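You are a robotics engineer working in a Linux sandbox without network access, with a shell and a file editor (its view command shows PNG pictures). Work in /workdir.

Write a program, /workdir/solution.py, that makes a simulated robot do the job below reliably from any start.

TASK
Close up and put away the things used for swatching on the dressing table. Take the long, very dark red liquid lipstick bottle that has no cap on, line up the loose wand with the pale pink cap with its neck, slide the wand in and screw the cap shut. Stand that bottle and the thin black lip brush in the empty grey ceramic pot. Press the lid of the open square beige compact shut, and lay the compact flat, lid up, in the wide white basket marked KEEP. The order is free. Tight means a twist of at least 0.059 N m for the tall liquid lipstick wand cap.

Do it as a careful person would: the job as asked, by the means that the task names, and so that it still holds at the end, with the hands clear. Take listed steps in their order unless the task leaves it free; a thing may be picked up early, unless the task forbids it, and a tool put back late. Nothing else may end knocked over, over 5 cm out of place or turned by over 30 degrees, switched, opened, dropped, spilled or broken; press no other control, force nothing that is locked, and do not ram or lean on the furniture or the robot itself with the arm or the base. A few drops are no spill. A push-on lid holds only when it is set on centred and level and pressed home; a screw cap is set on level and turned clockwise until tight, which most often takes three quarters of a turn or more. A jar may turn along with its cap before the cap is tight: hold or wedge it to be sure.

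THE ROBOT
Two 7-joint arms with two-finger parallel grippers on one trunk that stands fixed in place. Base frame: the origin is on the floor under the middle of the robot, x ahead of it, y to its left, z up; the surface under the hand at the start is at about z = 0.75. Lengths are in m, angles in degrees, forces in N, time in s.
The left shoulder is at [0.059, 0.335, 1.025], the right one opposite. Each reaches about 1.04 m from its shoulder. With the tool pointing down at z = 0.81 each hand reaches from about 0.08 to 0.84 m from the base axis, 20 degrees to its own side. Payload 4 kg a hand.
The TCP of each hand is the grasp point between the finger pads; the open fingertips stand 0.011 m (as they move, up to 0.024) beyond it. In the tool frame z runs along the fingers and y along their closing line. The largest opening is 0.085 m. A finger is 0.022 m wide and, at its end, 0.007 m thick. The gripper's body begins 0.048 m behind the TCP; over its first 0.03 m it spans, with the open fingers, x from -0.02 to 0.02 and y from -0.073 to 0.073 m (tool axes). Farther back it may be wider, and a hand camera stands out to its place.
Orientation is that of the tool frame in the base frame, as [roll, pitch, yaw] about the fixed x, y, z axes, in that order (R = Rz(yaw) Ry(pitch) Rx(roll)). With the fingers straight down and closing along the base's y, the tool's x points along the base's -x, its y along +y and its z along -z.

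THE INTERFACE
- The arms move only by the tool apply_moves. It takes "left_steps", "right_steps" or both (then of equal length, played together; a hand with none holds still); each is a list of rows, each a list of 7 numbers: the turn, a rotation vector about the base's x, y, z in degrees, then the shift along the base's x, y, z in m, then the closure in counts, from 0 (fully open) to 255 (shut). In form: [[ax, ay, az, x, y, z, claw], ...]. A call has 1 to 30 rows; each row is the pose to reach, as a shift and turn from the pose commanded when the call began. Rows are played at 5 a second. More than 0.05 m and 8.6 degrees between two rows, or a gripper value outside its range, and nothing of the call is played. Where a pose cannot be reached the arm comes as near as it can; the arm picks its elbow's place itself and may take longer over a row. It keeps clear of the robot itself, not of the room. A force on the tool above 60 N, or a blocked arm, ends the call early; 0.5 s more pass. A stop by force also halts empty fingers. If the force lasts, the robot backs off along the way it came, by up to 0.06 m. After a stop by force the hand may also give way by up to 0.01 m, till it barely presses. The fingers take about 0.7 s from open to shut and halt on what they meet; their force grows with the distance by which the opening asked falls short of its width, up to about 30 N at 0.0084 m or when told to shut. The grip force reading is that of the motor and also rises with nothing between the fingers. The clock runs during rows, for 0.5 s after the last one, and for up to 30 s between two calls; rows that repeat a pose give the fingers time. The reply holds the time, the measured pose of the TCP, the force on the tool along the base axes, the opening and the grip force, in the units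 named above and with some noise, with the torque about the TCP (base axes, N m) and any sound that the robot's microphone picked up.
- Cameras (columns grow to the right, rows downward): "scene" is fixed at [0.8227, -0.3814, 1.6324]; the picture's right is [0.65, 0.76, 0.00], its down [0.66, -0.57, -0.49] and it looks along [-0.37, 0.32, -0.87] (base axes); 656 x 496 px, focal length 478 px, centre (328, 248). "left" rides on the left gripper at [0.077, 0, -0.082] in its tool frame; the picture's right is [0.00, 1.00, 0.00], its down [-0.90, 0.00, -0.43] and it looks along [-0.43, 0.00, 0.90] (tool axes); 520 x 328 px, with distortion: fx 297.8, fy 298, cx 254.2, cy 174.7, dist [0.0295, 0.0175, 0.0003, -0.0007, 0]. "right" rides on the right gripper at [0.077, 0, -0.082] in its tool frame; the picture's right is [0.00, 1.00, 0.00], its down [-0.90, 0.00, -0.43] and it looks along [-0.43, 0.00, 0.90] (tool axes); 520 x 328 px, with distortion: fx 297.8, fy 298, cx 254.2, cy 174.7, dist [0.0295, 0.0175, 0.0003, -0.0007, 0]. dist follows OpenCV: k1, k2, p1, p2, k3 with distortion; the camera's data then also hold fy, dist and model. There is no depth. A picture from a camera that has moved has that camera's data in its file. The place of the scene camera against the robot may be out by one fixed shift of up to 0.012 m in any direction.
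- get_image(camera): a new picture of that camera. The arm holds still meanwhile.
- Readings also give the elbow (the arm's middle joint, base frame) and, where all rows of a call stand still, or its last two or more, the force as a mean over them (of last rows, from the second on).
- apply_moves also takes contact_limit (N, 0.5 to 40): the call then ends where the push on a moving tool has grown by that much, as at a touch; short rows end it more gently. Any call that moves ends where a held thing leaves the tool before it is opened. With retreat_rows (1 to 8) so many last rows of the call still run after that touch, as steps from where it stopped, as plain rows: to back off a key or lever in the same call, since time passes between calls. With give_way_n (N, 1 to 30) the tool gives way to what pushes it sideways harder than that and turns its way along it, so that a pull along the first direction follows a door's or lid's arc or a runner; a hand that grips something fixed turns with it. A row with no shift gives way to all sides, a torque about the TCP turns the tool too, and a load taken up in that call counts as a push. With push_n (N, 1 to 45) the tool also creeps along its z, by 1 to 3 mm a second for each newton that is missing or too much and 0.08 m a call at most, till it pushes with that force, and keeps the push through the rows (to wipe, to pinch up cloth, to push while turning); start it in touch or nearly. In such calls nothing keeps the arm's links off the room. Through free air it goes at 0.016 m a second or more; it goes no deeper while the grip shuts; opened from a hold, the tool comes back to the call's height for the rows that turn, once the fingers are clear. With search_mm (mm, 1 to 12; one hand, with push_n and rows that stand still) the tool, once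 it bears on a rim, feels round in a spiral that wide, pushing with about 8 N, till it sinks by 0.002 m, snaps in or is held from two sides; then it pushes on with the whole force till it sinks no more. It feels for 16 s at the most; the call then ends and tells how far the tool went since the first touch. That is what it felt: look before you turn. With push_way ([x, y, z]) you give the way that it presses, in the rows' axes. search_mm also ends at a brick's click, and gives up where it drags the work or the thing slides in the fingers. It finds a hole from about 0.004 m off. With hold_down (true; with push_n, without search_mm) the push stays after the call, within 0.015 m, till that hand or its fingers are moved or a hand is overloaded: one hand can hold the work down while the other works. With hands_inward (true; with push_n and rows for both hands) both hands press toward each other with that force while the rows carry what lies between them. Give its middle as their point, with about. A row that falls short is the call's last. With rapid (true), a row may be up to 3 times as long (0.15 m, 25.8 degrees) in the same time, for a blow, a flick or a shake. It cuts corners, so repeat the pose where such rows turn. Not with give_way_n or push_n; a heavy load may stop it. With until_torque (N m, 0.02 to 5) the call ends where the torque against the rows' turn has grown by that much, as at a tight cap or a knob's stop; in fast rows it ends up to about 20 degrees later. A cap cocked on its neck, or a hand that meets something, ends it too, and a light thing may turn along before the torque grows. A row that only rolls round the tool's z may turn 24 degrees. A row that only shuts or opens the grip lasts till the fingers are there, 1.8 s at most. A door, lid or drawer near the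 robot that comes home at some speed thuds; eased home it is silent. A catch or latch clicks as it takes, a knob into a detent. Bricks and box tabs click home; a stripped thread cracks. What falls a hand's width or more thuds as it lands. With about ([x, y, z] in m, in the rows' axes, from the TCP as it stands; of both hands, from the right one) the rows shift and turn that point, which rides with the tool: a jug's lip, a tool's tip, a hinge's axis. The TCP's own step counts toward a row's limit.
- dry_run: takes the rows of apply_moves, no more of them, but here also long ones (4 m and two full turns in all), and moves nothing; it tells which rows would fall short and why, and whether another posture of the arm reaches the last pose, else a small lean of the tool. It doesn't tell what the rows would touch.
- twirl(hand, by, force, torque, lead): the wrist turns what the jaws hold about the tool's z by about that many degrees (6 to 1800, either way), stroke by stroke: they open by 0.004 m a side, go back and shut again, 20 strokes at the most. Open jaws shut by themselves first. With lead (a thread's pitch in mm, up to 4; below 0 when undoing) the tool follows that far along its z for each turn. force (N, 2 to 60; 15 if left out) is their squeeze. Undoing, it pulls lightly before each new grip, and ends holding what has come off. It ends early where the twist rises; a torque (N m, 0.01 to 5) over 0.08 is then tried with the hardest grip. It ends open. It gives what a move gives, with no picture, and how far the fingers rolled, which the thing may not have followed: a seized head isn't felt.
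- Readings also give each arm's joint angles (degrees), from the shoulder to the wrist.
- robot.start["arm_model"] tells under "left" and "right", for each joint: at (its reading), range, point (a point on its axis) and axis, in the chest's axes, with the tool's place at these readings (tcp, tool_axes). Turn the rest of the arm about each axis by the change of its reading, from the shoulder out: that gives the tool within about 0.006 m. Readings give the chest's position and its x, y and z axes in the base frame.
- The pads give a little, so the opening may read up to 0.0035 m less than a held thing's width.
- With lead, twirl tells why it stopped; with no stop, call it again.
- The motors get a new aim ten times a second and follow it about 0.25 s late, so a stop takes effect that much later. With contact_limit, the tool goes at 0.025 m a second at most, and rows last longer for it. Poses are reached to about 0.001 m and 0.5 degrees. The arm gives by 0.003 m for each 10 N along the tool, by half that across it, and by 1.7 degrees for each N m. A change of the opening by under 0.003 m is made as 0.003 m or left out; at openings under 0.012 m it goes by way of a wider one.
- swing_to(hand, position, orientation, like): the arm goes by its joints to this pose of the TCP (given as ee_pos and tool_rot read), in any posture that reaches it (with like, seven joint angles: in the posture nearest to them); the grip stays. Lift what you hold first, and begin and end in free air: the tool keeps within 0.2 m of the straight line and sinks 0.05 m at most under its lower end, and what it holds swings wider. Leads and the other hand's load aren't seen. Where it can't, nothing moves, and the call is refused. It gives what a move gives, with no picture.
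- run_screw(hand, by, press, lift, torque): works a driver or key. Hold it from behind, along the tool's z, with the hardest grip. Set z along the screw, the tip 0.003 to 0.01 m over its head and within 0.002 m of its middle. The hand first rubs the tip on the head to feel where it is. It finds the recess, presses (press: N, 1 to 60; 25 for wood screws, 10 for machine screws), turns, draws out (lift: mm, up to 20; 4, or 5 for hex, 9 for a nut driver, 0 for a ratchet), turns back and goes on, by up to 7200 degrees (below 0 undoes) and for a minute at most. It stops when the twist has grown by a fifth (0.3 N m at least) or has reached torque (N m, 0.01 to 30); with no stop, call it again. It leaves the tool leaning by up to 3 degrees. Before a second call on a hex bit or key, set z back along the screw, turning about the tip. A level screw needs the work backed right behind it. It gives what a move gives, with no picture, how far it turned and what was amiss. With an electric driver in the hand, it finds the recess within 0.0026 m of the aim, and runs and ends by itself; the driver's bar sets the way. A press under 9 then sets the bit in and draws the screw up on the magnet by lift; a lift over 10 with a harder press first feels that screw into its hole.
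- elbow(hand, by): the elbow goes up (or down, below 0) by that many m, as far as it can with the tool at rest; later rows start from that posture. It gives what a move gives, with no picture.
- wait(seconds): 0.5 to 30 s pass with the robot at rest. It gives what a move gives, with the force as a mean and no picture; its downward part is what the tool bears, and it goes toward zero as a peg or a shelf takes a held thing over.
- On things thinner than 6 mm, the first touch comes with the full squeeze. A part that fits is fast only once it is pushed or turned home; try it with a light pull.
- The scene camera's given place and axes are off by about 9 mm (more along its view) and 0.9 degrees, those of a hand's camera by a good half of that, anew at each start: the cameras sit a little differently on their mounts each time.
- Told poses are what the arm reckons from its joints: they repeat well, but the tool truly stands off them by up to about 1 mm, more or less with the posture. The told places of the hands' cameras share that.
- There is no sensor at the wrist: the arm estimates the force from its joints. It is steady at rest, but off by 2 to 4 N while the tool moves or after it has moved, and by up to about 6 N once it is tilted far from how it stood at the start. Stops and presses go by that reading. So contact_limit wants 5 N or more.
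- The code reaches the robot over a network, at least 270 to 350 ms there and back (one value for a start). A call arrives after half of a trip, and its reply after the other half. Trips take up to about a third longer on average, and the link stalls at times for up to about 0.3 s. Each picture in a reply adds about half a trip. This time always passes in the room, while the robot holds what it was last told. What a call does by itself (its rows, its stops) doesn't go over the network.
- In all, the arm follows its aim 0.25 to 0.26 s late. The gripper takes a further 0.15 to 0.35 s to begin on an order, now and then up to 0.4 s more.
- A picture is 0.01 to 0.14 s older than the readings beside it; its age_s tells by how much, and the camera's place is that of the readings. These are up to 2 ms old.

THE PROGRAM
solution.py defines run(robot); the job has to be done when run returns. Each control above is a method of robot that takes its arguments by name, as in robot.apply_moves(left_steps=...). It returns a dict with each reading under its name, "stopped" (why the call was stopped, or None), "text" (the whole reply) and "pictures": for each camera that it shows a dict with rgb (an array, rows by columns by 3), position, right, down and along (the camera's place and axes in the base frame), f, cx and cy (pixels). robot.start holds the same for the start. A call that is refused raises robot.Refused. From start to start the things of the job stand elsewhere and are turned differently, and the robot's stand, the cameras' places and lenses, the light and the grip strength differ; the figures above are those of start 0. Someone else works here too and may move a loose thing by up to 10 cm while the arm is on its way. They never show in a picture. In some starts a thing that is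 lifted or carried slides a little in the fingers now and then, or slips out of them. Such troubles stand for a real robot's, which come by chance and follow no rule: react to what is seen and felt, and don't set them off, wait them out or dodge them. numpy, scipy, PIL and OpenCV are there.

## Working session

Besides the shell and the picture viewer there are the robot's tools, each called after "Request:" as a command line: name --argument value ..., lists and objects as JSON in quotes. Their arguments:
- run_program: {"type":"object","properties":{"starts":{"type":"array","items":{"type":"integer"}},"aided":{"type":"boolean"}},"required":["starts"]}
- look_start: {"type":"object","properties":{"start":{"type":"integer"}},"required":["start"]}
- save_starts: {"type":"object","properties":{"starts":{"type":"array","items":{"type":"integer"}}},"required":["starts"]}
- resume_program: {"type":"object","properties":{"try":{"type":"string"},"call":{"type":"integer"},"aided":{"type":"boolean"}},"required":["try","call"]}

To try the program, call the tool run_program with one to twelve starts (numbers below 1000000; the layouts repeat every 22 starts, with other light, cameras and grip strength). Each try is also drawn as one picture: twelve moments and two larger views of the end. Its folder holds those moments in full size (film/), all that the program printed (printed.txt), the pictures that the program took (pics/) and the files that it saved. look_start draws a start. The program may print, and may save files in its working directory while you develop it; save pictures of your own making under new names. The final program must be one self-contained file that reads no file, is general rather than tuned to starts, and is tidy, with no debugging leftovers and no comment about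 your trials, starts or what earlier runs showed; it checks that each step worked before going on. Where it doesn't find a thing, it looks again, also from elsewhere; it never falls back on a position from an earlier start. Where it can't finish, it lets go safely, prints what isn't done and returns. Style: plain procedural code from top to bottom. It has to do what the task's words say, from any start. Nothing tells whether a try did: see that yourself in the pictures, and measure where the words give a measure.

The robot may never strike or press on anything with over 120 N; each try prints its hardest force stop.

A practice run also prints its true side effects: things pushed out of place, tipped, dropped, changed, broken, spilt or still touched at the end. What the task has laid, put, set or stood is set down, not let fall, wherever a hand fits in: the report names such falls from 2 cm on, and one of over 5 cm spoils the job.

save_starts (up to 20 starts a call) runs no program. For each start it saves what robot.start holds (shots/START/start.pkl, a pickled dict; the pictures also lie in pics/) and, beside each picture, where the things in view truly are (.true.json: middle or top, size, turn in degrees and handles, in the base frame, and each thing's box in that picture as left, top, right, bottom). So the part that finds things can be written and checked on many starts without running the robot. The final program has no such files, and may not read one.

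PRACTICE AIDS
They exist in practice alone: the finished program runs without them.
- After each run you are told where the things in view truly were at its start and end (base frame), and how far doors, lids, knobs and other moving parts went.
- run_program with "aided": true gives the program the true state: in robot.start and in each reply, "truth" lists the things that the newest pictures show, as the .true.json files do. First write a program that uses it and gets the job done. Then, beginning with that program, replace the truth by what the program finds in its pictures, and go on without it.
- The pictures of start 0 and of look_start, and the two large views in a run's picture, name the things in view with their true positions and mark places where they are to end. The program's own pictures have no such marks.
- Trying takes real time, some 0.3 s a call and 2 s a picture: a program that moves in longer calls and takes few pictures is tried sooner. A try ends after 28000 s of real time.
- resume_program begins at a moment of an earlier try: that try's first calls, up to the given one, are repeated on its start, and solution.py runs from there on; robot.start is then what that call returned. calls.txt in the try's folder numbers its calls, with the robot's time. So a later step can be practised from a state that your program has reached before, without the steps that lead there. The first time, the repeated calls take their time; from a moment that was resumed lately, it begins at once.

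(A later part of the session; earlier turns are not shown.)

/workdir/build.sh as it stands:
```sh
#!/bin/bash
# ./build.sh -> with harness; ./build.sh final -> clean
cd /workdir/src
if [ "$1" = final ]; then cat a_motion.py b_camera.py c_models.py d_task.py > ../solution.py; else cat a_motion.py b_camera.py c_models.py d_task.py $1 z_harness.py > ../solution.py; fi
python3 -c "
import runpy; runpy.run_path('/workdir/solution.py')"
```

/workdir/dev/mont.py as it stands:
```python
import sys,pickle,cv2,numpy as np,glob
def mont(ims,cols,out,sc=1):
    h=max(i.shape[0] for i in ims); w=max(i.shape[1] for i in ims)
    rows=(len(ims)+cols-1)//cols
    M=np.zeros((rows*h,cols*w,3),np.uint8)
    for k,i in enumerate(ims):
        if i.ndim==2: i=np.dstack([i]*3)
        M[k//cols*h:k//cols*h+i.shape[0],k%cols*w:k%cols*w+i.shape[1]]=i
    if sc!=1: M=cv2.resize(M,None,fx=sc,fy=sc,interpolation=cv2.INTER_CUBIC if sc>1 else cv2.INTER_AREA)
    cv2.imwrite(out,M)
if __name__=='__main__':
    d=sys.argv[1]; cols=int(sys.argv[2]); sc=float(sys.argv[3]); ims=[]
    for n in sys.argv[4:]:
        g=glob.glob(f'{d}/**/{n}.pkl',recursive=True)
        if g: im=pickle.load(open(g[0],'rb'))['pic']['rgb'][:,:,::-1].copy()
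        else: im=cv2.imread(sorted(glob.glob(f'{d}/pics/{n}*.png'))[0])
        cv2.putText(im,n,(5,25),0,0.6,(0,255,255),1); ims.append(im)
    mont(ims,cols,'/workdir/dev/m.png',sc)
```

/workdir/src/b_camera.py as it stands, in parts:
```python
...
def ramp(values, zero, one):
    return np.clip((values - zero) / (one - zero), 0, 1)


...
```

```bash
cd /workdir && cat src/b_camera.py src/c_models.py
```

```text
# ---------------------------------------------------------------- hand cameras

def project(view, points):
    """Pixel (column, row) of each point."""
    c = (points - view["position"]) @ view["axes"]
    depth = np.maximum(c[..., 2], 0.005)
    x, y = c[..., 0] / depth, c[..., 1] / depth
    k1, k2, p1, p2, k3 = view.get("dist", np.zeros(5))
    r2 = np.minimum(x * x + y * y, 2.0)
    gain = 1 + r2 * (k1 + r2 * (k2 + r2 * k3)) + 2 * p1 * np.clip(y, -2, 2) + 2 * p2 * np.clip(x, -2, 2)
    return np.stack([view["cx"] + view["f"] * (x * gain + p2 * r2),
                     view["cy"] + view.get("fy", view["f"]) * (y * gain + p1 * r2)], axis=-1)


def sample(image, pixels):
    """The image's values at these pixels; nan outside it."""
    return map_coordinates(image, [pixels[..., 1], pixels[..., 0]], order=1, cval=np.nan)


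def in_tool_frame(hand, picture):
    p, axes = pose(hand)
    return dict(picture, position=(picture["position"] - p) @ axes,
                axes=axes.T @ np.column_stack([picture["right"], picture["down"], picture["along"]]))


def pad_edges(opening):
    """Points on the inner outline of both finger pads, and the outline's direction there."""
    tip, corner = fingertip(opening), np.radians([15, 30, 45, 60, 75])
    x = np.r_[np.full(10, -0.011), np.linspace(-0.006, 0.006, 10), -0.007 - 0.004 * np.sin(corner)]
    z = np.r_[np.linspace(-0.02, -0.005, 10), np.zeros(10), -0.004 + 0.004 * np.cos(corner)] + tip
    slope = np.r_[np.full(10, np.pi / 2), np.zeros(10), corner]
    points = np.column_stack([x, x * 0 + opening / 2, z])
    ways = np.column_stack([np.cos(slope), x * 0, np.sin(slope)])
    return np.vstack([points, points * [1, -1, 1]]), np.vstack([ways, -ways])


def find_mount(shots):
    """How far a camera sits off its told place, from its own fingers in (tool frame view, opening) pairs."""
    greys = [cv2.GaussianBlur(view["rgb"].mean(axis=2), (0, 0), 1) for view, _ in shots]

    def contrast(millimetres, reach):
        total = 0
        for (view, opening), grey in zip(shots, greys):
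            points, ways = pad_edges(opening)
            points = points - millimetres[..., None, :] / 1000
            at = project(view, points)
            normal = unit(project(view, points + 1e-4 * ways) - at)[..., ::-1] * [1, -1]
            total += np.nan_to_num(sample(grey, at + reach * normal) - sample(grey, at - reach * normal)).mean(axis=-1)
        return total

    grid = np.array(list(itertools.product(np.arange(-13.5, 14, 1.5), repeat=3)))
    best = grid[np.argmax(contrast(grid, 3))]
    for reach in (2, 1):
        best = climb(lambda offsets: contrast(offsets, reach), best, np.full(3, 0.5))
    return best / 1000


def climb(score, start, steps, halvings=4):
    """Pattern search for the peak of a score that takes many parameter sets at once."""
    around = np.array(list(itertools.product((0, -1, 1), repeat=len(start))))
    for _ in range(60):
        trials = start + around * steps
        scores = score(trials)
        start = trials[np.argmax(scores)]
        if np.argmax(scores) == 0:
            steps, halvings = np.divide(steps, 2), halvings - 1
            if halvings == 0:
                break
    return start


def box_mask(view, boxes):
    """Where these boxes, each given by its corners, lie in the picture."""
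    mask = np.zeros(view["rgb"].shape[:2], np.uint8)
    for corners in boxes:
        if ((corners - view["position"]) @ view["axes"][:, 2]).mean() > 0.02:
            cv2.fillConvexPoly(mask, cv2.convexHull(np.round(project(view, corners)).astype(np.int32)), 1)
    return cv2.dilate(mask, np.ones((5, 5), np.uint8)) > 0


def finger_corners(hand):
    p, axes = pose(hand)
    boxes = hand_boxes(readings[hand + "_grip_width"])[:4]
    boxes[3, 0, 1] = boxes[0, 0, 1]
    return [p + (np.array(list(itertools.product(*box.T))) * [1, side, 1]) @ axes.T
            for box in boxes for side in (1, -1)]


def ramp(values, zero, one):
    return np.clip((values - zero) / (one - zero), 0, 1)


def table_grid(first_x, last_x, half_y, z, step):
    return np.array(np.meshgrid(np.arange(first_x, last_x, step), np.arange(-half_y, half_y, step), z)).T[0]


def table_colour(view, rgb):
    pixels = project(view, table_grid(facts["edge"], 0.7, 0.42, TABLE, 0.008)).reshape(-1, 2).astype(int)
    pixels = pixels[((pixels >= 0) & (pixels < rgb.shape[1::-1])).all(axis=1)]
    colours = rgb[pixels[:, 1], pixels[:, 0]] if len(pixels) > 50 else rgb.reshape(-1, 3)
    grey = colours.mean(axis=1)
    return np.median(colours[grey >= 0.7 * np.percentile(grey, 90)], axis=0) + 1e-3


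def make_view(hand, picture):
    """A picture with its camera's true place, and maps of how well each pixel fits each colour."""
    view = dict(picture, position=picture["position"] + pose(hand)[1] @ mounts[hand],
                axes=np.column_stack([picture["right"], picture["down"], picture["along"]]))
    rgb = cv2.GaussianBlur(picture["rgb"].astype(np.float32), (0, 0), 0.6)
    rgb /= table_colour(view, rgb)
    soft = cv2.GaussianBlur(rgb, (0, 0), 1.0)
    grey = rgb.mean(axis=2)
    warm = (soft[..., 0] - soft[..., 1:].mean(axis=2)) / (soft.mean(axis=2) + 0.2)
    ridge = grey / (cv2.GaussianBlur(grey, (0, 0), 4) + 1e-3) - 1
    light, tinted, orange = ramp(grey, 0.4, 0.62), ramp(warm, 0.035, 0.1), ramp(warm, 0.3, 0.39)
    case = ramp(warm, 0.08, 0.17) * np.maximum(ramp(grey, 0.35, 0.55), ramp(warm, 0.19, 0.23))
    colours = {
        "any": np.ones_like(grey), "light": light, "dark": 1 - light, "dusky": ramp(grey, 0.8, 0.5),
        "neutral": 1 - tinted, "plain": light * (1 - tinted), "black": (1 - light) * ramp(warm, 0.15, 0.09),
        "wine": tinted * ramp(grey, 0.7, 0.45) * (1 - orange), "metal": tinted * ramp(grey, 0.3, 0.48) * (1 - orange),
        "case": case, "not case": 1 - case, "beige": case * (1 - orange), "orange": orange,
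        "rim": ramp(ridge, 0.01, 0.12) * light * (1 - tinted), "even": ramp(ridge, 0.08, 0.0)}
    hidden = box_mask(view, finger_corners("left") + finger_corners("right"))
    hidden[:2] = True
    view["colours"] = {name: np.where(hidden, np.nan, fit) for name, fit in colours.items()}
    view.update(grey=grey, warm=warm)
    return view


# ---------------------------------------------------------------- what the things look like
# A model is a list of parts (weight, colour inside, colour outside, points, outward normals, depth).
# Flat things have x, y, z from the middle of their foot. Rods have x from their first end, y across
# the line of sight, z toward the camera, and a fourth number for how far a round end face bulges.

def flanks(weight, inside, outside, first, last, radius, last_radius=None):
    along = np.linspace(first, last, 8)
    radii = np.linspace(radius, last_radius or radius, 8)
    points = np.array([[s, side * r, 0, 0] for s, r in zip(along, radii) for side in (-1, 1)])
    return weight, inside, outside, points, np.sign(points) * [0, 1, 0, 0], 0.7 * radii.min()


def end_face(weight, inside, outside, at, way, radius, spread=(-0.5, -0.2, 0.2, 0.5)):
    points = np.array([[at, k * radius, 0, way * radius * np.sqrt(1 - k * k)] for k in spread])
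    return weight, inside, outside, points, np.array([way, 0, 0, 0]), 0.004


def seam(weight, inside, outside, at, radius):
    points = np.array([[at, k * radius, radius * np.sqrt(1 - k * k), 0] for k in (-0.4, 0, 0.4)])
    return weight, inside, outside, points, np.array([1, 0, 0, 0]), 0.004


def patch(weight, colour, points):
    return weight, colour, "any", np.array(points, float), 0, 0


def square_edge(weight, inside, outside, half, z):
    points = rectangle(half, half, z, 7)
    points = points[abs(abs(points[:, 0]) - abs(points[:, 1])) > 1e-6]
    return weight, inside, outside, points, np.trunc(points / half * 1.01) * [1, 1, 0], 0.008


def models():
    body = [flanks(3, "wine", "neutral", 0.01, 0.078, 0.007), end_face(1, "wine", "neutral", 0.006, -1, 0.006)]
    neck = [flanks(2, "black", "light", 0.0865, 0.091, 0.0042), end_face(1, "black", "light", 0.092, 1, 0.004)]
    cap = [flanks(3, "metal", "neutral", 0.087, 0.104, 0.0085), end_face(1, "metal", "neutral", 0.106, 1, 0.0085)]
    rim = rectangle(BASKET_HALF[0] - 0.003, BASKET_HALF[1] - 0.003, BASKET_HEIGHT, 14).reshape(4, 14, 3)[:, 1:-1]
    _, _, _, edge, out, depth = square_edge(0, "", "", COMPACT_HALF, COMPACT_BASE)
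    edge, out = edge[out[:, 0] >= 0], out[out[:, 0] >= 0]
    return {
        "bottle": body + neck + [patch(2, "dark", [[s, 0, 0, 0] for s in np.arange(0.083, 0.0905, 0.001)])],
        "capped bottle": body + cap,
        "held capped bottle": cap,
        "held bottle": neck + [flanks(2, "dark", "light", 0.062, 0.08, 0.0078)],
        "held wand": [flanks(3, "dark", "light", 0.085, 0.091, 0.002), end_face(1, "dark", "light", 0.094, 1, 0.001),
                      flanks(1, "cream", "not cream", 0.04, 0.08, 0.0015)],
        "foot of capped bottle": [flanks(2, "dark", "light", 0.009, 0.06, 0.0078),
                                  end_face(2, "dark", "light", 0.005, -1, 0.006)],
        "foot of brush": [flanks(2, "dark", "light", 0.004, 0.055, 0.0021, 0.0033),
                          end_face(2, "dark", "light", 0, -1, 0.002)],
        "top of capped bottle": cap,
        "top of brush": [flanks(1, "metal", "neutral", 0.108, 0.128, 0.003), seam(1, "black", "metal", 0.105, 0.003),
                         patch(1, "black", [[s, 0, 0, 0] for s in np.arange(0.06, 0.1, 0.005)])],
        "wand": [flanks(3, "metal", "neutral", 0.002, 0.021, 0.0085),
                 flanks(3, "dusky", "light", 0.0855, 0.0915, 0.002),
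                 end_face(1, "metal", "neutral", 0, -1, 0.0085),
                 end_face(1, "dusky", "light", 0.094, 1, 0.001),
                 patch(2, "plain", [[s, y, 0, 0] for s in np.arange(0.04, 0.1, 0.008) for y in (-0.007, 0.007)])],
        "brush": [flanks(2, "black", "light", 0.06, 0.1, 0.0034, 0.0031),
                  flanks(2, "black", "light", 0.004, 0.055, 0.0021, 0.0033),
                  end_face(1, "black", "light", 0, -1, 0.002), seam(1, "black", "metal", 0.105, 0.003),
                  patch(1, "metal", [[s, 0, 0, 0] for s in np.arange(0.11, 0.126, 0.003)])],
        "compact": [patch(2, "beige", rectangle(0.014, 0.014, COMPACT_SHUT, 3)),
                    square_edge(4, "beige", "not case", COMPACT_HALF, COMPACT_SHUT - 0.003)],
        "open compact": [patch(2, "case", rectangle(0.02, 0.02, COMPACT_BASE, 3)),
                         patch(1, "orange", rectangle(0.016, 0.016, COMPACT_BASE, 3)),
                         square_edge(1, "orange", "beige", 0.024, COMPACT_BASE),
                         (2, "case", "not case", edge, out, depth),
                         patch(3, "case", open_lid(edge - 0.002 * out + 0.003 * UP))],
        "pot": [patch(1, "dusky", circle(0.012, POT_HEIGHT, 8)),
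                patch(3, "rim", circle(POT_BORE + 0.002, POT_HEIGHT)),
                patch(1, "even", circle(POT_BORE - 0.003, POT_HEIGHT))],
        "basket": [patch(1, "rim", side) for side in rim]}


MODELS = models()


def match(view, name, origins, ways, margin, colours=None, prune=False):
    """How well a thing fits the picture (0 to 1) at each origin and direction, probed margin from its outline."""
    colours = colours or view["colours"]
    rod = MODELS[name][0][3].shape[1] == 4
    sides = unit(np.cross(view["position"] - origins if rod else UP, ways))
    axes = np.stack([ways, sides, np.cross(ways, sides)], axis=1)
    camera = np.einsum("nij,nj->ni", axes, view["position"] - origins)
    whole = sum(part[0] for part in MODELS[name])
    scores, live = np.ones(len(origins)), np.arange(len(origins))

    def probe(colour, points):
        world = origins[live, None] + points[:, :3] @ axes[live]
        if rod:
            bulge = points[:, 3] * np.minimum(abs(points[:, 0] - camera[live, :1]) / camera[live, 2:], 3)
            world += bulge[..., None] * ways[live, None]
        return sample(colours[colour], project(view, world))

    for weight, inside, outside, points, normals, depth in MODELS[name]:
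        fits = probe(inside, points - normals * min(margin, depth))
        if outside != "any":
            fits *= probe(outside, points + normals * margin)
        scores[live] *= (0.03 + 0.97 * np.nan_to_num(fits, nan=UNSEEN).mean(axis=1)) ** (weight / whole)
        if prune:
            live = live[np.argsort(-scores[live])]
            keep = max(500, len(live) // (1 if points is MODELS[name][0][3] else 3))
            scores[live[keep:]], live = 0, live[:keep]
    return scores


def widened(view, name, pixels):
    """The colour maps of a model, spread out so that a rough guess fits as well."""
    disc = cv2.getStructuringElement(cv2.MORPH_ELLIPSE, (2 * pixels + 1,) * 2)
    used = {colour for part in MODELS[name] for colour in part[1:3]}
    return {colour: cv2.GaussianBlur(cv2.dilate(np.nan_to_num(view["colours"][colour]), disc), (0, 0), pixels / 2)
            * view["colours"]["any"] for colour in used}


def table_poses(name, trials):
    """Origins and directions for rows of (x, y, yaw), where x and y place the middle of the model's first part."""
    anchor = MODELS[name][0][3].mean(axis=0)
    ways = np.column_stack([np.cos(trials[:, 2]), np.sin(trials[:, 2]), np.zeros(len(trials))])
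    points = np.column_stack([trials[:, :2], np.full(len(trials), TABLE + RADIUS.get(name, 0))])
    return points - anchor[0] * ways - anchor[1] * np.cross(UP, ways), ways


def fit_near(view, name, place):
    """The best fit of a thing on the table close to this place: (score, place)."""
    pixel = (view["position"][2] - TABLE) / view["f"]
    spread = widened(view, name, int(0.0015 / pixel) + 1)
    best = np.r_[placed(MODELS[name][0][3].mean(axis=0)[:3], place)[:2], np.radians(azimuth_of(place[1]))]
    best = climb(lambda t: match(view, name, *table_poses(name, t), 0.003, spread), best, [0.003, 0.003, 0.05], 2)
    best = climb(lambda t: match(view, name, *table_poses(name, t), 1.5 * pixel), best, [0.001, 0.001, 0.015], 3)
    origins, ways = table_poses(name, best[None])
    return match(view, name, origins, ways, 0.003)[0], (origins[0], ways[0])


def find_on_table(view, name):
    """The best fit of a thing anywhere on the table: (score, place)."""
    pixel = (view["position"][2] - TABLE) / view["f"]
    _, colour, _, points, _, _ = MODELS[name][0]
    spots = table_grid(facts["edge"] - 0.02, facts["edge"] + 0.46, 0.5,
                       TABLE + RADIUS.get(name, 0) + points[0, 2], 0.005).reshape(-1, 3)
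    spots = spots[sample(widened(view, name, int(0.0015 / pixel) + 1)[colour], project(view, spots)) > 0.5]
    if not len(spots):
        return 0.0, None
    yaws = np.radians([0.0] if name == "pot" else np.arange(0, 360, 6))
    trials = np.column_stack([np.repeat(spots[:, :2], len(yaws), axis=0), np.tile(yaws, len(spots))])
    origins, ways = table_poses(name, trials)
    scores = match(view, name, origins, ways, 0.004, widened(view, name, int(0.005 / pixel) + 1), prune=True)
    fits = []
    for _ in range(8):
        best = np.argmax(scores)
        scores[(np.hypot(*(trials - trials[best])[:, :2].T) < 0.02) & (ways @ ways[best] > 0.9)] = 0
        fits.append(fit_near(view, name, (origins[best], ways[best])))
    return max(fits, key=lambda fit: fit[0])


def find_in_pot(view, name):
    """How well a rod that stands or leans in the pot fits the picture."""
    room = POT_BORE - RADIUS[name]
    feet = np.vstack([circle(room, POT_FLOOR, 24), circle(room / 2, POT_FLOOR, 12), [POT_FLOOR * UP]])
    tops = table_grid(-room - 0.004, room + 0.004, room + 0.004, POT_HEIGHT, 0.0015).reshape(-1, 3)
    tops = tops[np.hypot(tops[:, 0], tops[:, 1]) < room + 0.004]
    ways = unit(tops - feet[:, None]).reshape(-1, 3)
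    return match(view, "top of " + name, places["pot"][0] + np.repeat(feet, len(tops), axis=0), ways, 0.003).max()


def find_edge(views):
    """Where the table top begins, ahead of the robot."""
    grid = table_grid(0.2, 0.6, 0.35, TABLE, 0.003)
    plain = np.hstack([sample(view["colours"]["plain"], project(view, grid)) for view in views])
    share = np.nansum(plain, axis=1) / (np.isfinite(plain).sum(axis=1) + 10)
    return grid[np.argmin(np.cumsum(share - 0.4)), 0, 0]


def fit_hold(hand, views, model):
    """Measure how a rod sits in the hand: the fit, and how far its free end is from where it was taken to be."""
    name, origin, way = holds[hand]
    p, axes = pose(hand)
    grip = (0.016 * UP - origin) @ way
    across = np.cross(way, LEFT)

    def local(trials):
        slide, sink, pitch, side, skew = trials.T[:, :, None]
        ways = unit(way * np.cos(pitch) + across * np.sin(pitch) + LEFT * skew)
        return origin + grip * way + sink * across + side * LEFT + (slide - grip) * ways, ways

    def fit(trials, margin, colours=(None, None)):
        origins, ways = local(trials)
        fits = [match(view, model, p + origins @ axes.T, ways @ axes.T, margin, c) for view, c in zip(views, colours)]
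        return np.prod(fits, axis=0) ** (1 / len(views))

    def doubt(trials):
        return 0.015 * np.sqrt(1 + (trials / [0.008, 0.002, 0.12, 0.001, 0.02]) ** 2).sum(axis=1)

    spread = [widened(view, model, 3) for view in views]
    trials = np.array(list(itertools.product(np.arange(-0.03, 0.031, 0.002), (-0.003, 0, 0.003),
                                             np.arange(-0.9, 0.91, 0.03), [0], [0])))
    best = trials[np.argmax(fit(trials, 0.002, spread) - doubt(trials))]
    for margin in (0.002, 0.001, 0.0005)[:2 * len(views) - 1]:
        best = climb(lambda t: fit(t, margin) - doubt(t), best, margin * np.array([0.6, 0.4, 6, 0.3, 4]), 3)
    holds[hand] = (name, *(row[0] for row in local(best[None])))
    end = LENGTH[name] if way[0] > 0 else 0
    return fit(best[None], 0.002)[0], np.linalg.norm(holds[hand][1] + end * holds[hand][2] - origin - end * way)
```

```bash
cd /workdir && cat src/d_task.py
```

```text
# ---------------------------------------------------------------- looking

def photograph(robot, hand):
    return robot.get_image(camera=hand)["pictures"][hand]


def look(robot, hand):
    return make_view(hand, photograph(robot, hand))


def overhead(x, y, height):
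    """The pose at which the hand's camera looks straight down on this spot."""
    axes = tilted(AHEAD, 25)
    return np.array([x, y, TABLE + height]) - axes @ [0.077, 0, -0.082], axes


def look_down(robot, point, height, hand=None):
    """A view from above a point, with the camera kept off the tall things at the back."""
    goal = overhead(np.clip(point[0], facts["edge"] + 0.04, facts["edge"] + 0.32), point[1], height)
    hand = hand or min(SIDE, key=lambda h: strain(h, *goal) + np.linalg.norm(pose(h)[0] - goal[0]))
    make_room(robot, hand)
    openings[hand] = WIDEST
    travel(robot, hand, *goal)
    return look(robot, hand)


def survey(robot):
    """Measure the cameras' mounts and the table's edge, and take a first look for everything."""
    views = []
    first = {hand: in_tool_frame(hand, robot.start["pictures"][hand]) for hand in SIDE}
    for hand in SIDE:
        unwind(robot, hand)
    for hand in SIDE:
        make_room(robot, hand)
        move(robot, hand, *overhead(0.68, 0.17 * SIDE[hand] - 0.04, 0.45))
        picture, opening = photograph(robot, hand), readings[hand + "_grip_width"]
        mounts[hand] = find_mount([(first[hand], opening), (in_tool_frame(hand, picture), opening)])
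        views.append(make_view(hand, picture))
        move(robot, hand, *overhead(0.44, 0.15 * SIDE[hand], 0.4))
        views.append(look(robot, hand))
    facts["edge"] = find_edge(views[1::2])
    for name in ("basket", "pot", "open compact", "bottle", "wand", "brush"):
        score, place = max((find_on_table(view, name) for view in views), key=lambda fit: fit[0])
        if score > LIKELY:
            places[name] = place


def best_of(view, names):
    return max(((*find_on_table(view, name), name) for name in names), key=lambda fit: fit[0])


def confirm(robot, names, point):
    """Look from straight above for one of these things at about this point; its name, or None."""
    for _ in range(3):
        view = look_down(robot, point, {"basket": 0.42, "pot": 0.33}.get(names[0], 0.28))
        score, place, name = best_of(view, names)
        if score < LIKELY:
            return None
        centred = np.linalg.norm((middle(name, place) - point)[:2]) < 0.03
        if centred and score > SURE:
            places[name] = place
            return name
        if centred:
            return None
        point = middle(name, place)
    return None


def locate(robot, *names):
    """Find one of these things, where it was last seen or else anywhere on the table; its name, or None."""
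    last = [middle(name, places.pop(name)) for name in names if name in places]
    found = last and confirm(robot, names, last[0])
    spots = [np.array([facts["edge"] + x, y, TABLE]) for x in (0.08, 0.28) for y in (0, -0.25, 0.25)]
    for spot in sorted(spots, key=lambda spot: np.linalg.norm(spot - last[0]) if last else 0):
        if found:
            break
        score, place, name = best_of(look_down(robot, spot, 0.4), names)
        found = score > LIKELY and confirm(robot, names, middle(name, place))
    return found or None


def still_there(robot, hand, name, least=LIKELY):
    """A last look from close by, which sharpens a thing's place or tells that it has gone."""
    score, place = fit_near(look(robot, hand), name, places[name])
    there = score > least and np.linalg.norm(place[0] - places[name][0]) < 0.012
    if there:
        places[name] = place
    return there


# ---------------------------------------------------------------- taking and laying down

def opening_for(name):
    return 2 * RADIUS.get(name, COMPACT_HALF) + 0.015


def grip_pose(name, place, grip):
    at, way, tilt = grip
    return table_grip(place[0] + at * place[1], way * place[1], tilt, opening_for(name))


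def grip_effort(hand, name, place, grip, points):
    return effort(hand, *grip_pose(name, place, grip), opening_for(name), points)


def held(hand, at=0.0):
    """A point on the held thing's axis and the direction of that axis, in the base frame."""
    p, axes = pose(hand)
    _, origin, way = holds[hand]
    return p + axes @ (origin + at * way), axes @ way


def holding(hand, at, point, way, toward_hand=UP):
    """The pose that brings this point of the held thing to that place and direction."""
    _, origin, own_way = holds[hand]
    axes = frame(way, toward_hand) @ frame(own_way, -UP).T
    return point - axes @ (origin + at * own_way), axes


def take(robot, hand, name, grip):
    """Pick a thing up from the table, which the fingertips feel for first."""
    make_room(robot, hand)
    openings[hand] = opening_for(name)
    p, axes = grip_pose(name, places[name], grip)
    if not travel(robot, hand, p + HOVER * UP, axes) or not still_there(robot, hand, name):
        return False
    p, axes = grip_pose(name, places[name], grip)
    if not move(robot, hand, p + 0.03 * UP, axes, contact_limit=2 * TOUCH) or feel(robot, hand, p, axes) > 0.004:
        return False
    growth = fingertip(openings[hand] - 0.015) - fingertip(openings[hand])
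    move(robot, hand, np.array([p[0], p[1], pose(hand)[0][2] + growth + 0.0012]), axes)
    set_fingers(robot, hand, 0)
    p, axes = pose(hand)
    point, way = places[name]
    holds[hand] = (name, (point - p) @ axes * [1, 0, 1], unit(way @ axes * [1, 0, 1]))
    del places[name]
    if not still_held(hand):
        release(robot, hand)
    return hand in holds


def release(robot, hand):
    """Open the fingers, and expect the thing on the table below."""
    point, way = held(hand)
    name = holds.pop(hand)[0]
    places[name] = (np.array([point[0], point[1], TABLE + RADIUS.get(name, 0)]), heading(azimuth_of(way)))
    set_fingers(robot, hand, min(WIDEST, max(opening_for(name) - 0.004, readings[hand + "_grip_width"] + 0.008)))


def lay(robot, hand, place):
    """Carry the held thing to a place, no higher than need be, and let go once it rests there."""
    name = holds[hand][0]
    p, axes = holding(hand, 0, *place)
    level = p[2] + headroom(middle(name, held(hand)), middle(name, place), obstacles())
    if not travel(robot, hand, np.array([p[0], p[1], level]), axes, level):
        return False
    if feel(robot, hand, p, axes) > 0.015 or not still_held(hand):
        return False
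    shift(robot, hand, 0.001 * UP)
    release(robot, hand)
    return shift(robot, hand, HOVER * UP, step=0.02)


def free_place(name, cost):
    """The place on the front of the table that costs least and leaves room around the thing."""
    points, options = obstacles(name), []
    for x, y, yaw in itertools.product((0.085, 0.11, 0.135), np.arange(-0.3, 0.31, 0.05), range(0, 360, 30)):
        centre = np.array([facts["edge"] + x, y, TABLE + RADIUS.get(name, 0)])
        place = (centre - heading(yaw) * LENGTH.get(name, 0) / 2, heading(yaw))
        gap = np.linalg.norm(points[:, None, :2] - outline(name, place)[::3, :2], axis=2).min()
        if gap > 0.015:
            options.append((cost(place, points) + 10 * max(0, 0.05 - gap), place))
    return min(options, key=lambda option: option[0])[1]


def carry_effort(name, start, goal):
    return np.linalg.norm((middle(name, goal) - middle(name, start))[:2]) + angle_between(goal[1], start[1]) / 1000


def lay_aside(robot, hand, next_effort=lambda place, points: 0):
    """Lay the held thing on a free spot, if need be one that suits the next step."""
    name, start = holds[hand][0], held(hand)
    return lay(robot, hand, free_place(name, lambda place, points: (
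        effort(hand, *holding(hand, 0, *place), opening_for(name), points)
        + next_effort(place, points) + carry_effort(name, start, place))))


def lay_ready(robot, name, hand, grip, least_y=-1.0):
    """Find a rod and, if this hand could not take it so as it lies, lay it where it can."""
    def next_effort(place, points):
        return grip_effort(hand, name, place, grip, points) + 20 * max(0, least_y - middle(name, place)[1])

    if not locate(robot, name):
        return False
    points = obstacles(name)
    if next_effort(places[name], points) < 0.5:
        return True
    mover, carry = min(((h, (CARRY_GRIPS[name][0], way, tilt)) for h in SIDE for way in (1, -1) for tilt in (0, 20)),
                       key=lambda option: grip_effort(option[0], name, places[name], option[1], points)
                       + 0.2 * (option[0] != hand) + option[1][2] / 60)
    return take(robot, mover, name, carry) and lay_aside(robot, mover, next_effort)


def free_hands(robot):
    """Lay down whatever is still held, and lift both hands clear of the table."""
    for hand in SIDE:
        if hand in holds and not still_held(hand):
            release(robot, hand)
    for hand in SIDE:
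        for _ in range(3):
            if hand in holds and still_held(hand):
                make_room(robot, hand)
                lay_aside(robot, hand)
        if hand in holds:
            if still_held(hand):
                feel(robot, hand, pose(hand)[0] * [1, 1, 0] + (TABLE + 0.025) * UP, pose(hand)[1])
            release(robot, hand)
    for hand in SIDE:
        rise(robot, hand, TABLE + 0.13)


# ---------------------------------------------------------------- the compact

def lid_push(place, angle, yaw):
    """The pose at which the shut fingers bear on the back of the lid, near its free edge, at this lid angle."""
    reach = 0.058 * heading(0, angle) + 0.005 * heading(0, angle + 90)
    finger = 0.011 if yaw == 0 else 0.007
    p = placed(reach + [-COMPACT_HALF - finger, 0, COMPACT_BASE + fingertip(0)], place)
    return p, tilted(turn(UP, yaw) @ place[1], 0)


def shut_compact(robot):
    name = locate(robot, "open compact", "compact")
    if not name:
        return False
    angles = (97, 80, 65, 50, 35, 20, 10) if name == "open compact" else (50, 35, 20, 10)
    points = obstacles(name)
    hand, yaw = min(itertools.product(SIDE, (0, 90, -90)), key=lambda option: sum(
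        effort(option[0], *lid_push(places[name], angle, option[1]), 0, points) for angle in (angles[0], 0))
        + 0.3 * np.linalg.norm(pose(option[0])[0] - places[name][0]))
    make_room(robot, hand)
    openings[hand] = 0
    p, axes = lid_push(places[name], angles[0], yaw)
    if not travel(robot, hand, p + 0.018 * UP, axes) or not still_there(robot, hand, name, 0.62):
        return False
    for angle in angles:
        if not move(robot, hand, *lid_push(places[name], angle, yaw), step=0.005, contact_limit=2 * TOUCH):
            return False
    p, axes = lid_push(places[name], 0, yaw)
    for force in (6, 12, 24):
        readings["heard"] = ""
        touched = not move(robot, hand, p - 0.012 * UP, axes, step=0.002, contact_limit=force)
        height = pose(hand)[0][2] - p[2]
        if "click" in str(readings["heard"]) or (touched and force > 6 and -0.004 < height < 0.002):
            places["compact"] = places.pop(name)
            return rise(robot, hand, TABLE + 0.13) and locate(robot, "compact", "open compact") == "compact"
    return False


def compact_in_basket():
    corners = (outline("compact", places["compact"]) - places["basket"][0]) @ frame(UP, places["basket"][1])
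    return (abs(corners[:, :2]) < np.subtract(BASKET_HALF, 0.006)).all()


def compact_plan():
    """The hand, the fingers' lean, the side to take the compact by and its place in the basket that go best together."""
    points, plans = obstacles("compact"), []
    centre, way = places["compact"]
    quarters = [turn(UP, yaw) for yaw in (0, 90, 180, 270)]
    sides = [(0, (centre, quarter @ way)) for quarter in quarters]
    spots = [(3 * np.hypot(x, 2 * y), (placed(np.array([x, y, 0.002]), places["basket"]), quarter @ places["basket"][1]))
             for x in (-0.04, -0.02, 0, 0.02, 0.04) for y in (-0.02, 0, 0.02) for quarter in quarters]
    for hand, tilt in itertools.product(SIDE, (0, 10, 20)):
        (taking, side), (laying, spot) = (
            min(((extra + 2 * grip_effort(hand, "compact", place, (0, 1, tilt), points), place) for extra, place in options),
                key=lambda option: option[0]) for options in (sides, spots))
        plans.append((taking + laying + tilt / 40, hand, tilt, side, spot))
    return min(plans, key=lambda plan: plan[0])[1:]


def stow_compact(robot):
    if not facts["lid shut"] or locate(robot, "compact", "open compact") != "compact":
        facts["lid shut"] = shut_compact(robot)
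    if not facts["lid shut"] or not locate(robot, "basket"):
        return False
    if compact_in_basket():
        return True
    hand, tilt, places["compact"], spot = compact_plan()
    if not take(robot, hand, "compact", (0, 1, tilt)) or not lay(robot, hand, spot):
        return False
    return locate(robot, "compact", "open compact") == "compact" and locate(robot, "basket") and compact_in_basket()


# ---------------------------------------------------------------- the liquid lipstick

def bottle_poses(spot):
    """The right hand's poses over a spot: with the neck toward the wand, and with the bottle near upright."""
    lying, upright = heading(150, 20), heading(85, 65)
    return (holding("right", LENGTH["bottle"], spot + 0.07 * UP, lying, turn(lying, -55) @ frame(lying, UP)[:, 0]),
            holding("right", 0, spot + 0.006 * UP - 0.03 * LEFT, upright))


def work_spot():
    """A spot on the table with room for both hands and bare table behind the neck for their cameras."""
    points = obstacles()

    def cost(spot):
        clutter = sum(max(0, 0.04 - np.linalg.norm((points - spot)[:, :2] - behind, axis=1).min())
                      for behind in ([0.07, -0.04], [0, -0.03], [-0.02, -0.06]))
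        return (sum(effort("right", *goal, 0.02, points) for goal in bottle_poses(spot)) + 10 * clutter
                + np.hypot(spot[0] - facts["edge"] - 0.125, spot[1] + 0.08))

    return min(table_grid(facts["edge"] + 0.085, facts["edge"] + 0.15, 0.16, TABLE, 0.02).reshape(-1, 3), key=cost)


def wand_pose(gap):
    """The left hand's pose with the wand in line with the bottle and its tip this far before the neck."""
    mouth, way = held("right", LENGTH["bottle"])
    return holding("left", LENGTH["wand"], mouth + gap * way, -way, turn(way, 30) @ frame(way, UP)[:, 0])


def line_up(robot, spot):
    """Bring the wand's tip right before the neck, as both hand cameras see it."""
    gap = 0.02
    for _ in range(7):
        if gap > 0.01 and not move(robot, "right", *bottle_poses(spot)[0]):
            return False
        if not move(robot, "left", *wand_pose(gap)):
            return False
        views = [look(robot, hand) for hand in SIDE]
        fits = [fit_hold(hand, views, "held " + holds[hand][0]) for hand in SIDE]
        (mouth, way), (tip, wand_way) = held("right", LENGTH["bottle"]), held("left", LENGTH["wand"])
        seen = min(score for score, _ in fits) > LIKELY
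        if seen and gap < 0.01 and np.linalg.norm(np.cross(tip - mouth, way)) < 0.0012 and angle_between(way, -wand_way) < 3:
            return True
        if not seen and max(moved for _, moved in fits) < 0.003 and gap < 0.01:
            return False
        gap = 0.02 if max(moved for _, moved in fits) > 0.01 else 0.006
    return False


def insert_wand(robot, spot):
    """Slide the wand in till its cap sits on the neck, and let go of the cap."""
    for _ in range(3):
        if not line_up(robot, spot):
            return False
        way = held("right")[1]
        if move(robot, "left", *wand_pose(-0.012), step=0.002, contact_limit=TOUCH):
            if feel(robot, "left", *wand_pose(-WAND_DEPTH), -way) < 0.004 and still_held("right"):
                del holds["left"]
                holds["right"] = ("capped bottle", *holds["right"][1:])
                set_fingers(robot, "left", opening_for("wand"))
                return shift(robot, "left", -0.08 * pose("left")[1][:, 2], step=0.02)
        if not all(map(still_held, holds)) or not move(robot, "left", *wand_pose(0.02), step=0.01):
            return False
    return False


def cap_pose(gap):
    top, way = held("right", LENGTH["capped bottle"])
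    return top + (0.005 + gap) * way, frame(-way, heading(10))


def twist_cap(robot, degrees, torque):
    """One stroke on the cap: whether the twist rose to this torque, and how far the fingers rolled."""
    openings["left"] = opening_for("wand")
    move(robot, "left", *cap_pose(0), step=0.01)
    reply = note(robot.twirl(hand="left", by=degrees, force=15, lead=np.copysign(THREAD_PITCH, degrees).item(), torque=torque))
    return "twist" in (reply["stopped"] or ""), abs(float(reply["fingers rolled"]))


def screw_cap(robot, spot):
    """Hold the bottle near upright just over the table, and turn its cap till it is tight."""
    p, axes = bottle_poses(spot)[1]
    if not rise(robot, "left", TABLE + 0.2) or not move(robot, "right", p + 0.01 * UP, axes):
        return False
    move(robot, "right", p, axes, step=0.003, contact_limit=TOUCH)
    openings["left"] = opening_for("wand")
    for _ in range(3):
        if not still_held("right") or not move(robot, "left", *cap_pose(0.045)):
            return False
        score, moved = fit_hold("right", [look(robot, hand) for hand in SIDE], "held capped bottle")
        if moved < 0.008:
            break
    tight = False
    if score > LIKELY and move(robot, "left", *cap_pose(0), step=0.005, contact_limit=2 * TOUCH):
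        for _ in range(12):
            snug, rolled = twist_cap(robot, 120, SNUG)
            facts["turned"] += rolled
            if snug:
                firm, rolled = twist_cap(robot, 60, TIGHT)
                tight = firm and rolled < 30
            if tight or not still_held("right"):
                break
    openings["left"] = opening_for("wand")
    move(robot, "left", *cap_pose(0), step=0.01)
    move(robot, "left", *cap_pose(0.05), step=0.01)
    return tight and still_held("right")


def close_lipstick(robot):
    if "capped bottle" in places and locate(robot, "capped bottle", "bottle") == "capped bottle":
        if not lay_ready(robot, "capped bottle", "right", BODY_GRIP) or not take(robot, "right", "capped bottle", BODY_GRIP):
            return False
        spot = work_spot()
        rise(robot, "right", TABLE + 0.1)
    else:
        if not lay_ready(robot, "wand", "left", WAND_GRIP, 0.18) or not lay_ready(robot, "bottle", "right", BODY_GRIP):
            return False
        if not take(robot, "right", "bottle", BODY_GRIP):
            return False
        spot = work_spot()
        level = TABLE + 0.025 + headroom(pose("right")[0], spot, obstacles())
        if not travel(robot, "right", *bottle_poses(spot)[0], level) or not take(robot, "left", "wand", WAND_GRIP):
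            return False
        level = TABLE + 0.025 + headroom(held("left", 0.05)[0], spot, obstacles())
        if not travel(robot, "left", *wand_pose(0.04), level) or not insert_wand(robot, spot):
            return False
    if not screw_cap(robot, spot):
        return False
    make_room(robot, "right")
    lay_aside(robot, "right", lambda place, points: grip_effort(
        "right", "capped bottle", place, POT_GRIPS["capped bottle"], points))
    return True


# ---------------------------------------------------------------- the pot

def stand_in_pot(robot, name):
    if not locate(robot, "pot") or not lay_ready(robot, name, "right", POT_GRIPS[name]):
        return False
    if not take(robot, "right", name, POT_GRIPS[name]):
        return False

    def upright(offset, height, side):
        return holding("right", 0, places["pot"][0] + [offset[0], offset[1], height], UP, side)

    points, over = obstacles("pot"), POT_HEIGHT + 0.015
    side = min((heading(yaw) for yaw in range(110, 200, 10)), key=lambda side: (
        effort("right", *upright([-0.01, 0], POT_FLOOR, side), 0.03, points)
        + strain("right", *upright(0.06 * side, over, side)) + angle_between(side, -AHEAD) / 100))
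    level = TABLE + 0.045 + headroom(held("right", 0.05)[0], places["pot"][0] + 0.12 * side, obstacles())
    if not travel(robot, "right", *upright(0.06 * side, over, side), level):
        return False
    view = look(robot, "right")
    score, moved = fit_hold("right", [view], "foot of " + name)
    there, place = fit_near(view, "pot", places["pot"])
    if score < 0.6 or moved > 0.006 or there < 0.5 or np.linalg.norm(place[0] - places["pot"][0]) > 0.012:
        return False
    spots = [(-0.008, -0.009), (-0.013, 0), (0, 0)] if name == "capped bottle" else [
        (-0.008, 0.016), (0.004, 0.017), (-0.017, 0.004), (0.008, 0), (-0.008, -0.016)]
    for offset in spots:
        if not move(robot, "right", *upright(offset, over, side), step=0.02):
            break
        short = feel(robot, "right", *upright(offset, POT_FLOOR, side))
        if short < 0.012 or not still_held("right"):
            release(robot, "right")
            shift(robot, "right", -0.07 * pose("right")[1][:, 2], step=0.01)
            break
        move(robot, "right", *upright(offset, over, side), step=0.02)
    if "right" in holds and still_held("right"):
        move(robot, "right", *upright(0.08 * side, over, side))
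        return False
    if "right" in holds:
        release(robot, "right")
    rise(robot, "right", TABLE + 0.21)
    stands = find_in_pot(look_down(robot, places["pot"][0] - 0.03 * AHEAD, 0.36, "right"), name) > LIKELY
    if stands:
        del places[name]
    return stands


def attempt(robot, step, *arguments):
    """Try a step till it has worked; each try starts with empty hands and a new look."""
    for _ in range(8):
        try:
            worked = step(robot, *arguments)
        except robot.Refused as refusal:
            print("refused:", refusal)
            worked = False
        free_hands(robot)
        if worked:
            return True
    return False


def run(robot):
    for store in (readings, mounts, places, holds):
        store.clear()
    note(robot.start)
    openings.update(left=WIDEST, right=WIDEST)
    facts.update({"edge": 0.42, "lid shut": False, "turned": 0.0})
    survey(robot)
    undone = []
    if not attempt(robot, stow_compact):
        undone.append("the compact is not in the basket" if facts["lid shut"] else "the compact is not shut or put away")
    if not attempt(robot, close_lipstick):
        undone.append("the liquid lipstick is not screwed shut or put away")
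    elif not attempt(robot, stand_in_pot, "capped bottle"):
        undone.append("the liquid lipstick is not in the pot")
    if not attempt(robot, stand_in_pot, "brush"):
        undone.append("the lip brush is not in the pot")
    for hand in SIDE:
        park(robot, hand)
    print("Not done: " + "; ".join(undone) + "." if undone else "Done.")
```

```bash
cd /workdir && cat src/z_harness.py; cat dev/show.py dev/vis.py dev/common.py dev/t4.py
```

```text
# ======== dev harness
import pickle as _pk, sys as _sys, traceback as _tb, time as _time
TRUE = {}
_LOG = []
_KEYS = {"tall liquid lipstick": "bot", "tall liquid lipstick wand cap": "wand", "lip brush": "brush", "brush pot": "pot", "blush compact": "cmp", "keep basket": "bas", "blush compact lid": "lid"}
def log(*a):
    with open("log.txt", "a") as f: print(*a, file=f)
def _stack():
    return ">".join(f.name for f in _tb.extract_stack() if f.filename == _stack.__code__.co_filename and f.name not in ("run", "_stack", "_take", "__init__", "move", "shift", "call", "<module>", "<listcomp>"))
class _Proxy:
    def __init__(s, robot):
        s._r = robot; s.n = 0; s.Refused = robot.Refused; s.start = robot.start; s.last = {}; s.st = ""
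        s._take("start", {}, robot.start)
    def _take(s, name, kw, r):
        for t in r.get("truth") or []:
            if "top" not in t: TRUE[t["name"]] = t
        st = _stack()
        hand = kw.get("hand") or kw.get("camera") or ("left" if "left_steps" in kw else "right")
        if hand == "scene": hand = "right"
        if name == "dry_run":
            log(f"   dry {st} {'SHORT' if any('fall short' in k for k in r) else 'ok'}"); return
        ch = []
        for k, short in _KEYS.items():
            t = TRUE.get(k)
            if t is None: continue
            v = (tuple(t["centre"]), t.get("yaw"), t.get("tilt")) if short != "lid" else t.get("now")
            if s.last.get(k) != v: ch.append(f"{short}{v}".replace(" ", "")); s.last[k] = v
        ex = {k: v for k, v in r.items() if k not in ("text", "pictures", "truth", "time", "stopped", "arm_model") and not any(x in k for x in ("ee_pos", "tool_rot", "ft_", "grip_", "joint", "elbow", "chest", "stopped in"))}
        if name == "get_image":
            log(f"{s.n:3d} PIC {hand} {st} {TAG[0]}", *ch)
        else:
            log(f"{s.n:3d} t{r['time']:.0f} {'' if name == 'apply_moves' else name} {hand[0]} {st} p{r[hand + '_ee_pos']} F{r[hand + '_ft_force']} w{r[hand + '_grip_width']}/{r[hand + '_grip_force']} j{[int(a) for a in r[hand + '_joint angles']]}".replace(", ", ","), ("STOP:" + r["stopped"][:60]) if r.get("stopped") else "", ex or "", *ch)
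        for cam, pic in (r.get("pictures") or {}).items():
            if cam == "scene" and name == "start": continue
            _pk.dump({"pic": pic, "cam": cam, "S": {k: v for k, v in {**readings, **r}.items() if k not in ("pictures", "text", "truth", "arm_model")}, "T": dict(TRUE), "stack": st, "places": dict(places), "holds": dict(holds), "facts": dict(facts), "mounts": dict(mounts), "tag": TAG[0]}, open(f"v{s.n:03d}{cam[0]}.pkl", "wb"))
        s.n += 1
    def __getattr__(s, name):
        def call(**kw):
            r = getattr(s._r, name)(**kw); s._take(name, kw, r); return r
        return call
TAG = [""]
_run = run
def run(robot):
    t = _time.process_time()
    _run(_Proxy(robot))
    log("END cpu", round(_time.process_time() - t, 1))

def _fmt(v):
    if isinstance(v, (tuple, list)): return "(" + ",".join(_fmt(x) for x in v) + ")"
    if isinstance(v, dict) or callable(v) or isinstance(v, _Proxy): return "."
    if isinstance(v, np.ndarray): return str(np.round(v, 4).tolist()).replace(" ", "") if v.size <= 5 else "."
    if isinstance(v, float): return f"{v:.4f}"
    return str(v)
def _trace(name, extra=None):
    f = globals()[name]
    def call(*a, **k):
        r = f(*a, **k); log("    =", name, _fmt(a), "->", _fmt(r), extra(a, r) if extra else ""); return r
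    globals()[name] = call
def _holdinfo(a, r):
    h = a[0]; n = holds[h][0]; k = {"wand": "tall liquid lipstick wand cap", "brush": "lip brush"}.get(n, "tall liquid lipstick")
    c = held(h, LENGTH[n if n != "capped bottle" else "bottle"] / 2)[0]
    return _fmt(holds[h][1:]) + (" err" + _fmt((c - TRUE[k]["centre"]).round(4) * 1000) if k in TRUE else "")
for _n in "find_mount find_edge best_of still_there feel take lay lay_ready shut_compact stow_compact compact_plan work_spot line_up insert_wand twist_cap screw_cap close_lipstick stand_in_pot find_in_pot free_place".split():
    if _n in globals(): _trace(_n)
_trace("fit_hold", _holdinfo)
_fit_near = fit_near
def fit_near(*a):
    r = _fit_near(*a)
    if "find_on_table" not in _stack(): log("    = fit_near", _fmt(a), "->", _fmt(r))
    return r
import sys,pickle,glob,cv2
from mont import mont
def shots(pat,tag=None):
    for f in sorted(glob.glob(f'/workdir/runs/{pat}/**/v[0-9]*.pkl',recursive=True)):
        d=pickle.load(open(f,'rb')); d['file']=f; d['run']=f.split('/')[3]; d['id']=f.split('/')[-1][1:-4]
        if tag is None or any(t==d['tag'] or (t.isdigit() and int(t)==int(d['id'][:3])) or (t.startswith('@') and t[1:] in d['stack']) for t in tag): yield d
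if __name__=='__main__':
    ims=[]
    for d in shots(sys.argv[1],sys.argv[4:] or None):
        im=d['pic']['rgb'][:,:,::-1].copy(); cv2.putText(im,d['run'][9:]+' '+d['id']+' '+d['tag'],(5,20),0,0.6,(0,255,255),2); ims.append(im)
    mont(ims,int(sys.argv[2]),'/workdir/dev/m.png',float(sys.argv[3]))
from common import *
from show import shots
from mont import mont
import glob,os,time,sys
for f in sorted(glob.glob('/workdir/src/[abcd]_*.py')): exec(open(f).read())
_MF='/workdir/dev/mounts.pkl'
_M=pickle.load(open(_MF,'rb')) if os.path.exists(_MF) else {}
def run_mounts(run):
    if run not in _M:
        _M[run]={}
        for h in SIDE:
            sh=[]
            for d in shots(run):
                if d['cam']==h and len(sh)<2:
                    readings.update(d['S']); sh.append((in_tool_frame(h,d['pic']),d['S'][h+'_grip_width']))
            _M[run][h]=find_mount(sh)
        pickle.dump(_M,open(_MF,'wb'))
    return _M[run]
def view_of(d):
    facts.update(d.get('facts') or {'edge':d['T']['tall liquid lipstick']['centre'][0]-.076 if '012' in d['run'] else .358})
    mounts.update(d['mounts'] if len(d.get('mounts',{}))==2 else run_mounts(d['run'])); readings.update(d['S'])
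    return make_view(d['cam'],d['pic'])
def draw(im,v,pts,col=(0,0,255),sc=1,r=1):
    for q in project(v,np.asarray(pts).reshape(-1,3)):
        if abs(q).max()<5000: cv2.circle(im,tuple(np.round((q+.5)*sc-.5).astype(int)),r,col,-1)
def big(v,sc): return cv2.resize(np.ascontiguousarray(v['rgb'][:,:,::-1]),None,fx=sc,fy=sc,interpolation=cv2.INTER_CUBIC)
import json,pickle,numpy as np,cv2
def load(s):
    return pickle.load(open(f'/workdir/shots/{s}/start.pkl','rb'))
def truth(s):
    T={}
    for c in ('left','right','scene'):
        for t in json.load(open(f'/workdir/shots/{s}/pics/000_{c}.true.json'))['things']:
            T[t['name']+('_goal' if 'top' in t else '')]=t
    return T
def hd(a): return np.array([np.cos(np.radians(a)),np.sin(np.radians(a)),0])
def true_places(T):
    """T: dict by name -> places as the program keeps them."""
    P={}
    def flat(c,z=0.75): return np.array([c[0],c[1],z])
    if 'keep basket' in T: P['basket']=(flat(T['keep basket']['centre']),hd(T['keep basket']['yaw']))
    if 'brush pot' in T: P['pot']=(flat(T['brush pot']['centre']),hd(0))
    if 'blush compact' in T:
        shut='blush compact lid' in T and T['blush compact lid']['now']<20
        P['compact' if shut else 'open compact']=(flat(T['blush compact']['centre']),hd(T['blush compact']['yaw']-90))
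    for n,k,L,r,sg in (('bottle','tall liquid lipstick',.092,.0085,1),('wand','tall liquid lipstick wand cap',.094,.0085,-1),('brush','lip brush',.148,.0035,1)):
        if k in T:
            d=sg*hd(T[k]['yaw']-90); P[n]=(flat(T[k]['centre'],.75+r)-d*L/2,d)
    return P
from vis import *
from multiprocessing import Pool
def mid(n,p): return p[0]+p[1]*LENGTH.get(n,0)/2
def job(a):
    f,names=a; d=pickle.load(open(f,'rb')); d['run']=f.split('/')[3]; d['id']=f.split('/')[-1][1:-4]
    v=view_of(d); T=dict(pickle.load(open(sorted(glob.glob(os.path.dirname(f)+'/v*.pkl'))[-1],'rb'))['T']); T.update(d['T']); P=true_places(T); out=[]
    for n in names:
        t=time.time(); sc,pl=find_on_table(v,n); t=time.time()-t; vis=0; e=a=999
        if n in P:
            places.update(P); vis=np.isfinite(sample(v['colours']['any'],project(v,outline(n,P[n])))).mean()
            if pl is not None:
                e=np.linalg.norm(mid(n,pl)-mid(n,P[n]))*1000; a=angle_between(pl[1],P[n][1]); per={'basket':180,'compact':90,'pot':1e-9}.get(n,360); a=abs((a+per/2)%per-per/2)
        out.append((n,d['run'][9:],d['id'],vis,sc,e,a,t))
    return out
if __name__=='__main__':
    names=sys.argv[2].split(',') if len(sys.argv)>2 and sys.argv[2] else list(MODELS)
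    D=[d for d in shots(sys.argv[1],sys.argv[3:] or None)]
    for r in {d['run'] for d in D}: run_mounts(r)
    R=sum(Pool(2).map(job,[(d['file'],names) for d in D]),[])
    for n in names:
        r=[x for x in R if x[0]==n]; good=[x for x in r if x[5]<10 and x[6]<8]; bad=[x for x in r if x not in good]
        full=[x for x in good if x[3]>.93]
        print(f'== {n}: good {len(good)} full {len(full)} time {np.mean([x[7] for x in r]):.2f}/{max(x[7] for x in r):.2f}', end=' ')
        if full: print('score',np.percentile([x[4] for x in full],[0,10,50,100]).round(2),'err',np.percentile([x[5] for x in full],[50,100]).round(1),'ang',np.percentile([x[6] for x in full],[50,100]).round(1),'lowest',[x[1:3] for x in sorted(full,key=lambda x:x[4])[:3]],end='')
        f=lambda x:f'{x[1]}/{x[2]} v{x[3]:.1f} s{x[4]:.2f} e{x[5]:.0f} a{x[6]:.0f}'
        print('\n   missed:',[f(x) for x in bad if x[3]>.85][:8]); print('   false:',[f(x) for x in sorted(bad,key=lambda x:-x[4])[:5]])
```

```bash
cd /workdir && python3 - <<'E'
import re
s=open('src/b_camera.py').read()
s=s.replace('''"case": case, "not case": 1 - case,''','''"cream": ramp(warm, 0.02, 0.055), "not cream": ramp(warm, 0.055, 0.02),
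        "case": case, "not case": 1 - case,''')
open('src/b_camera.py','w').write(s)
E
./build.sh && echo ok
```

```text
ok
```

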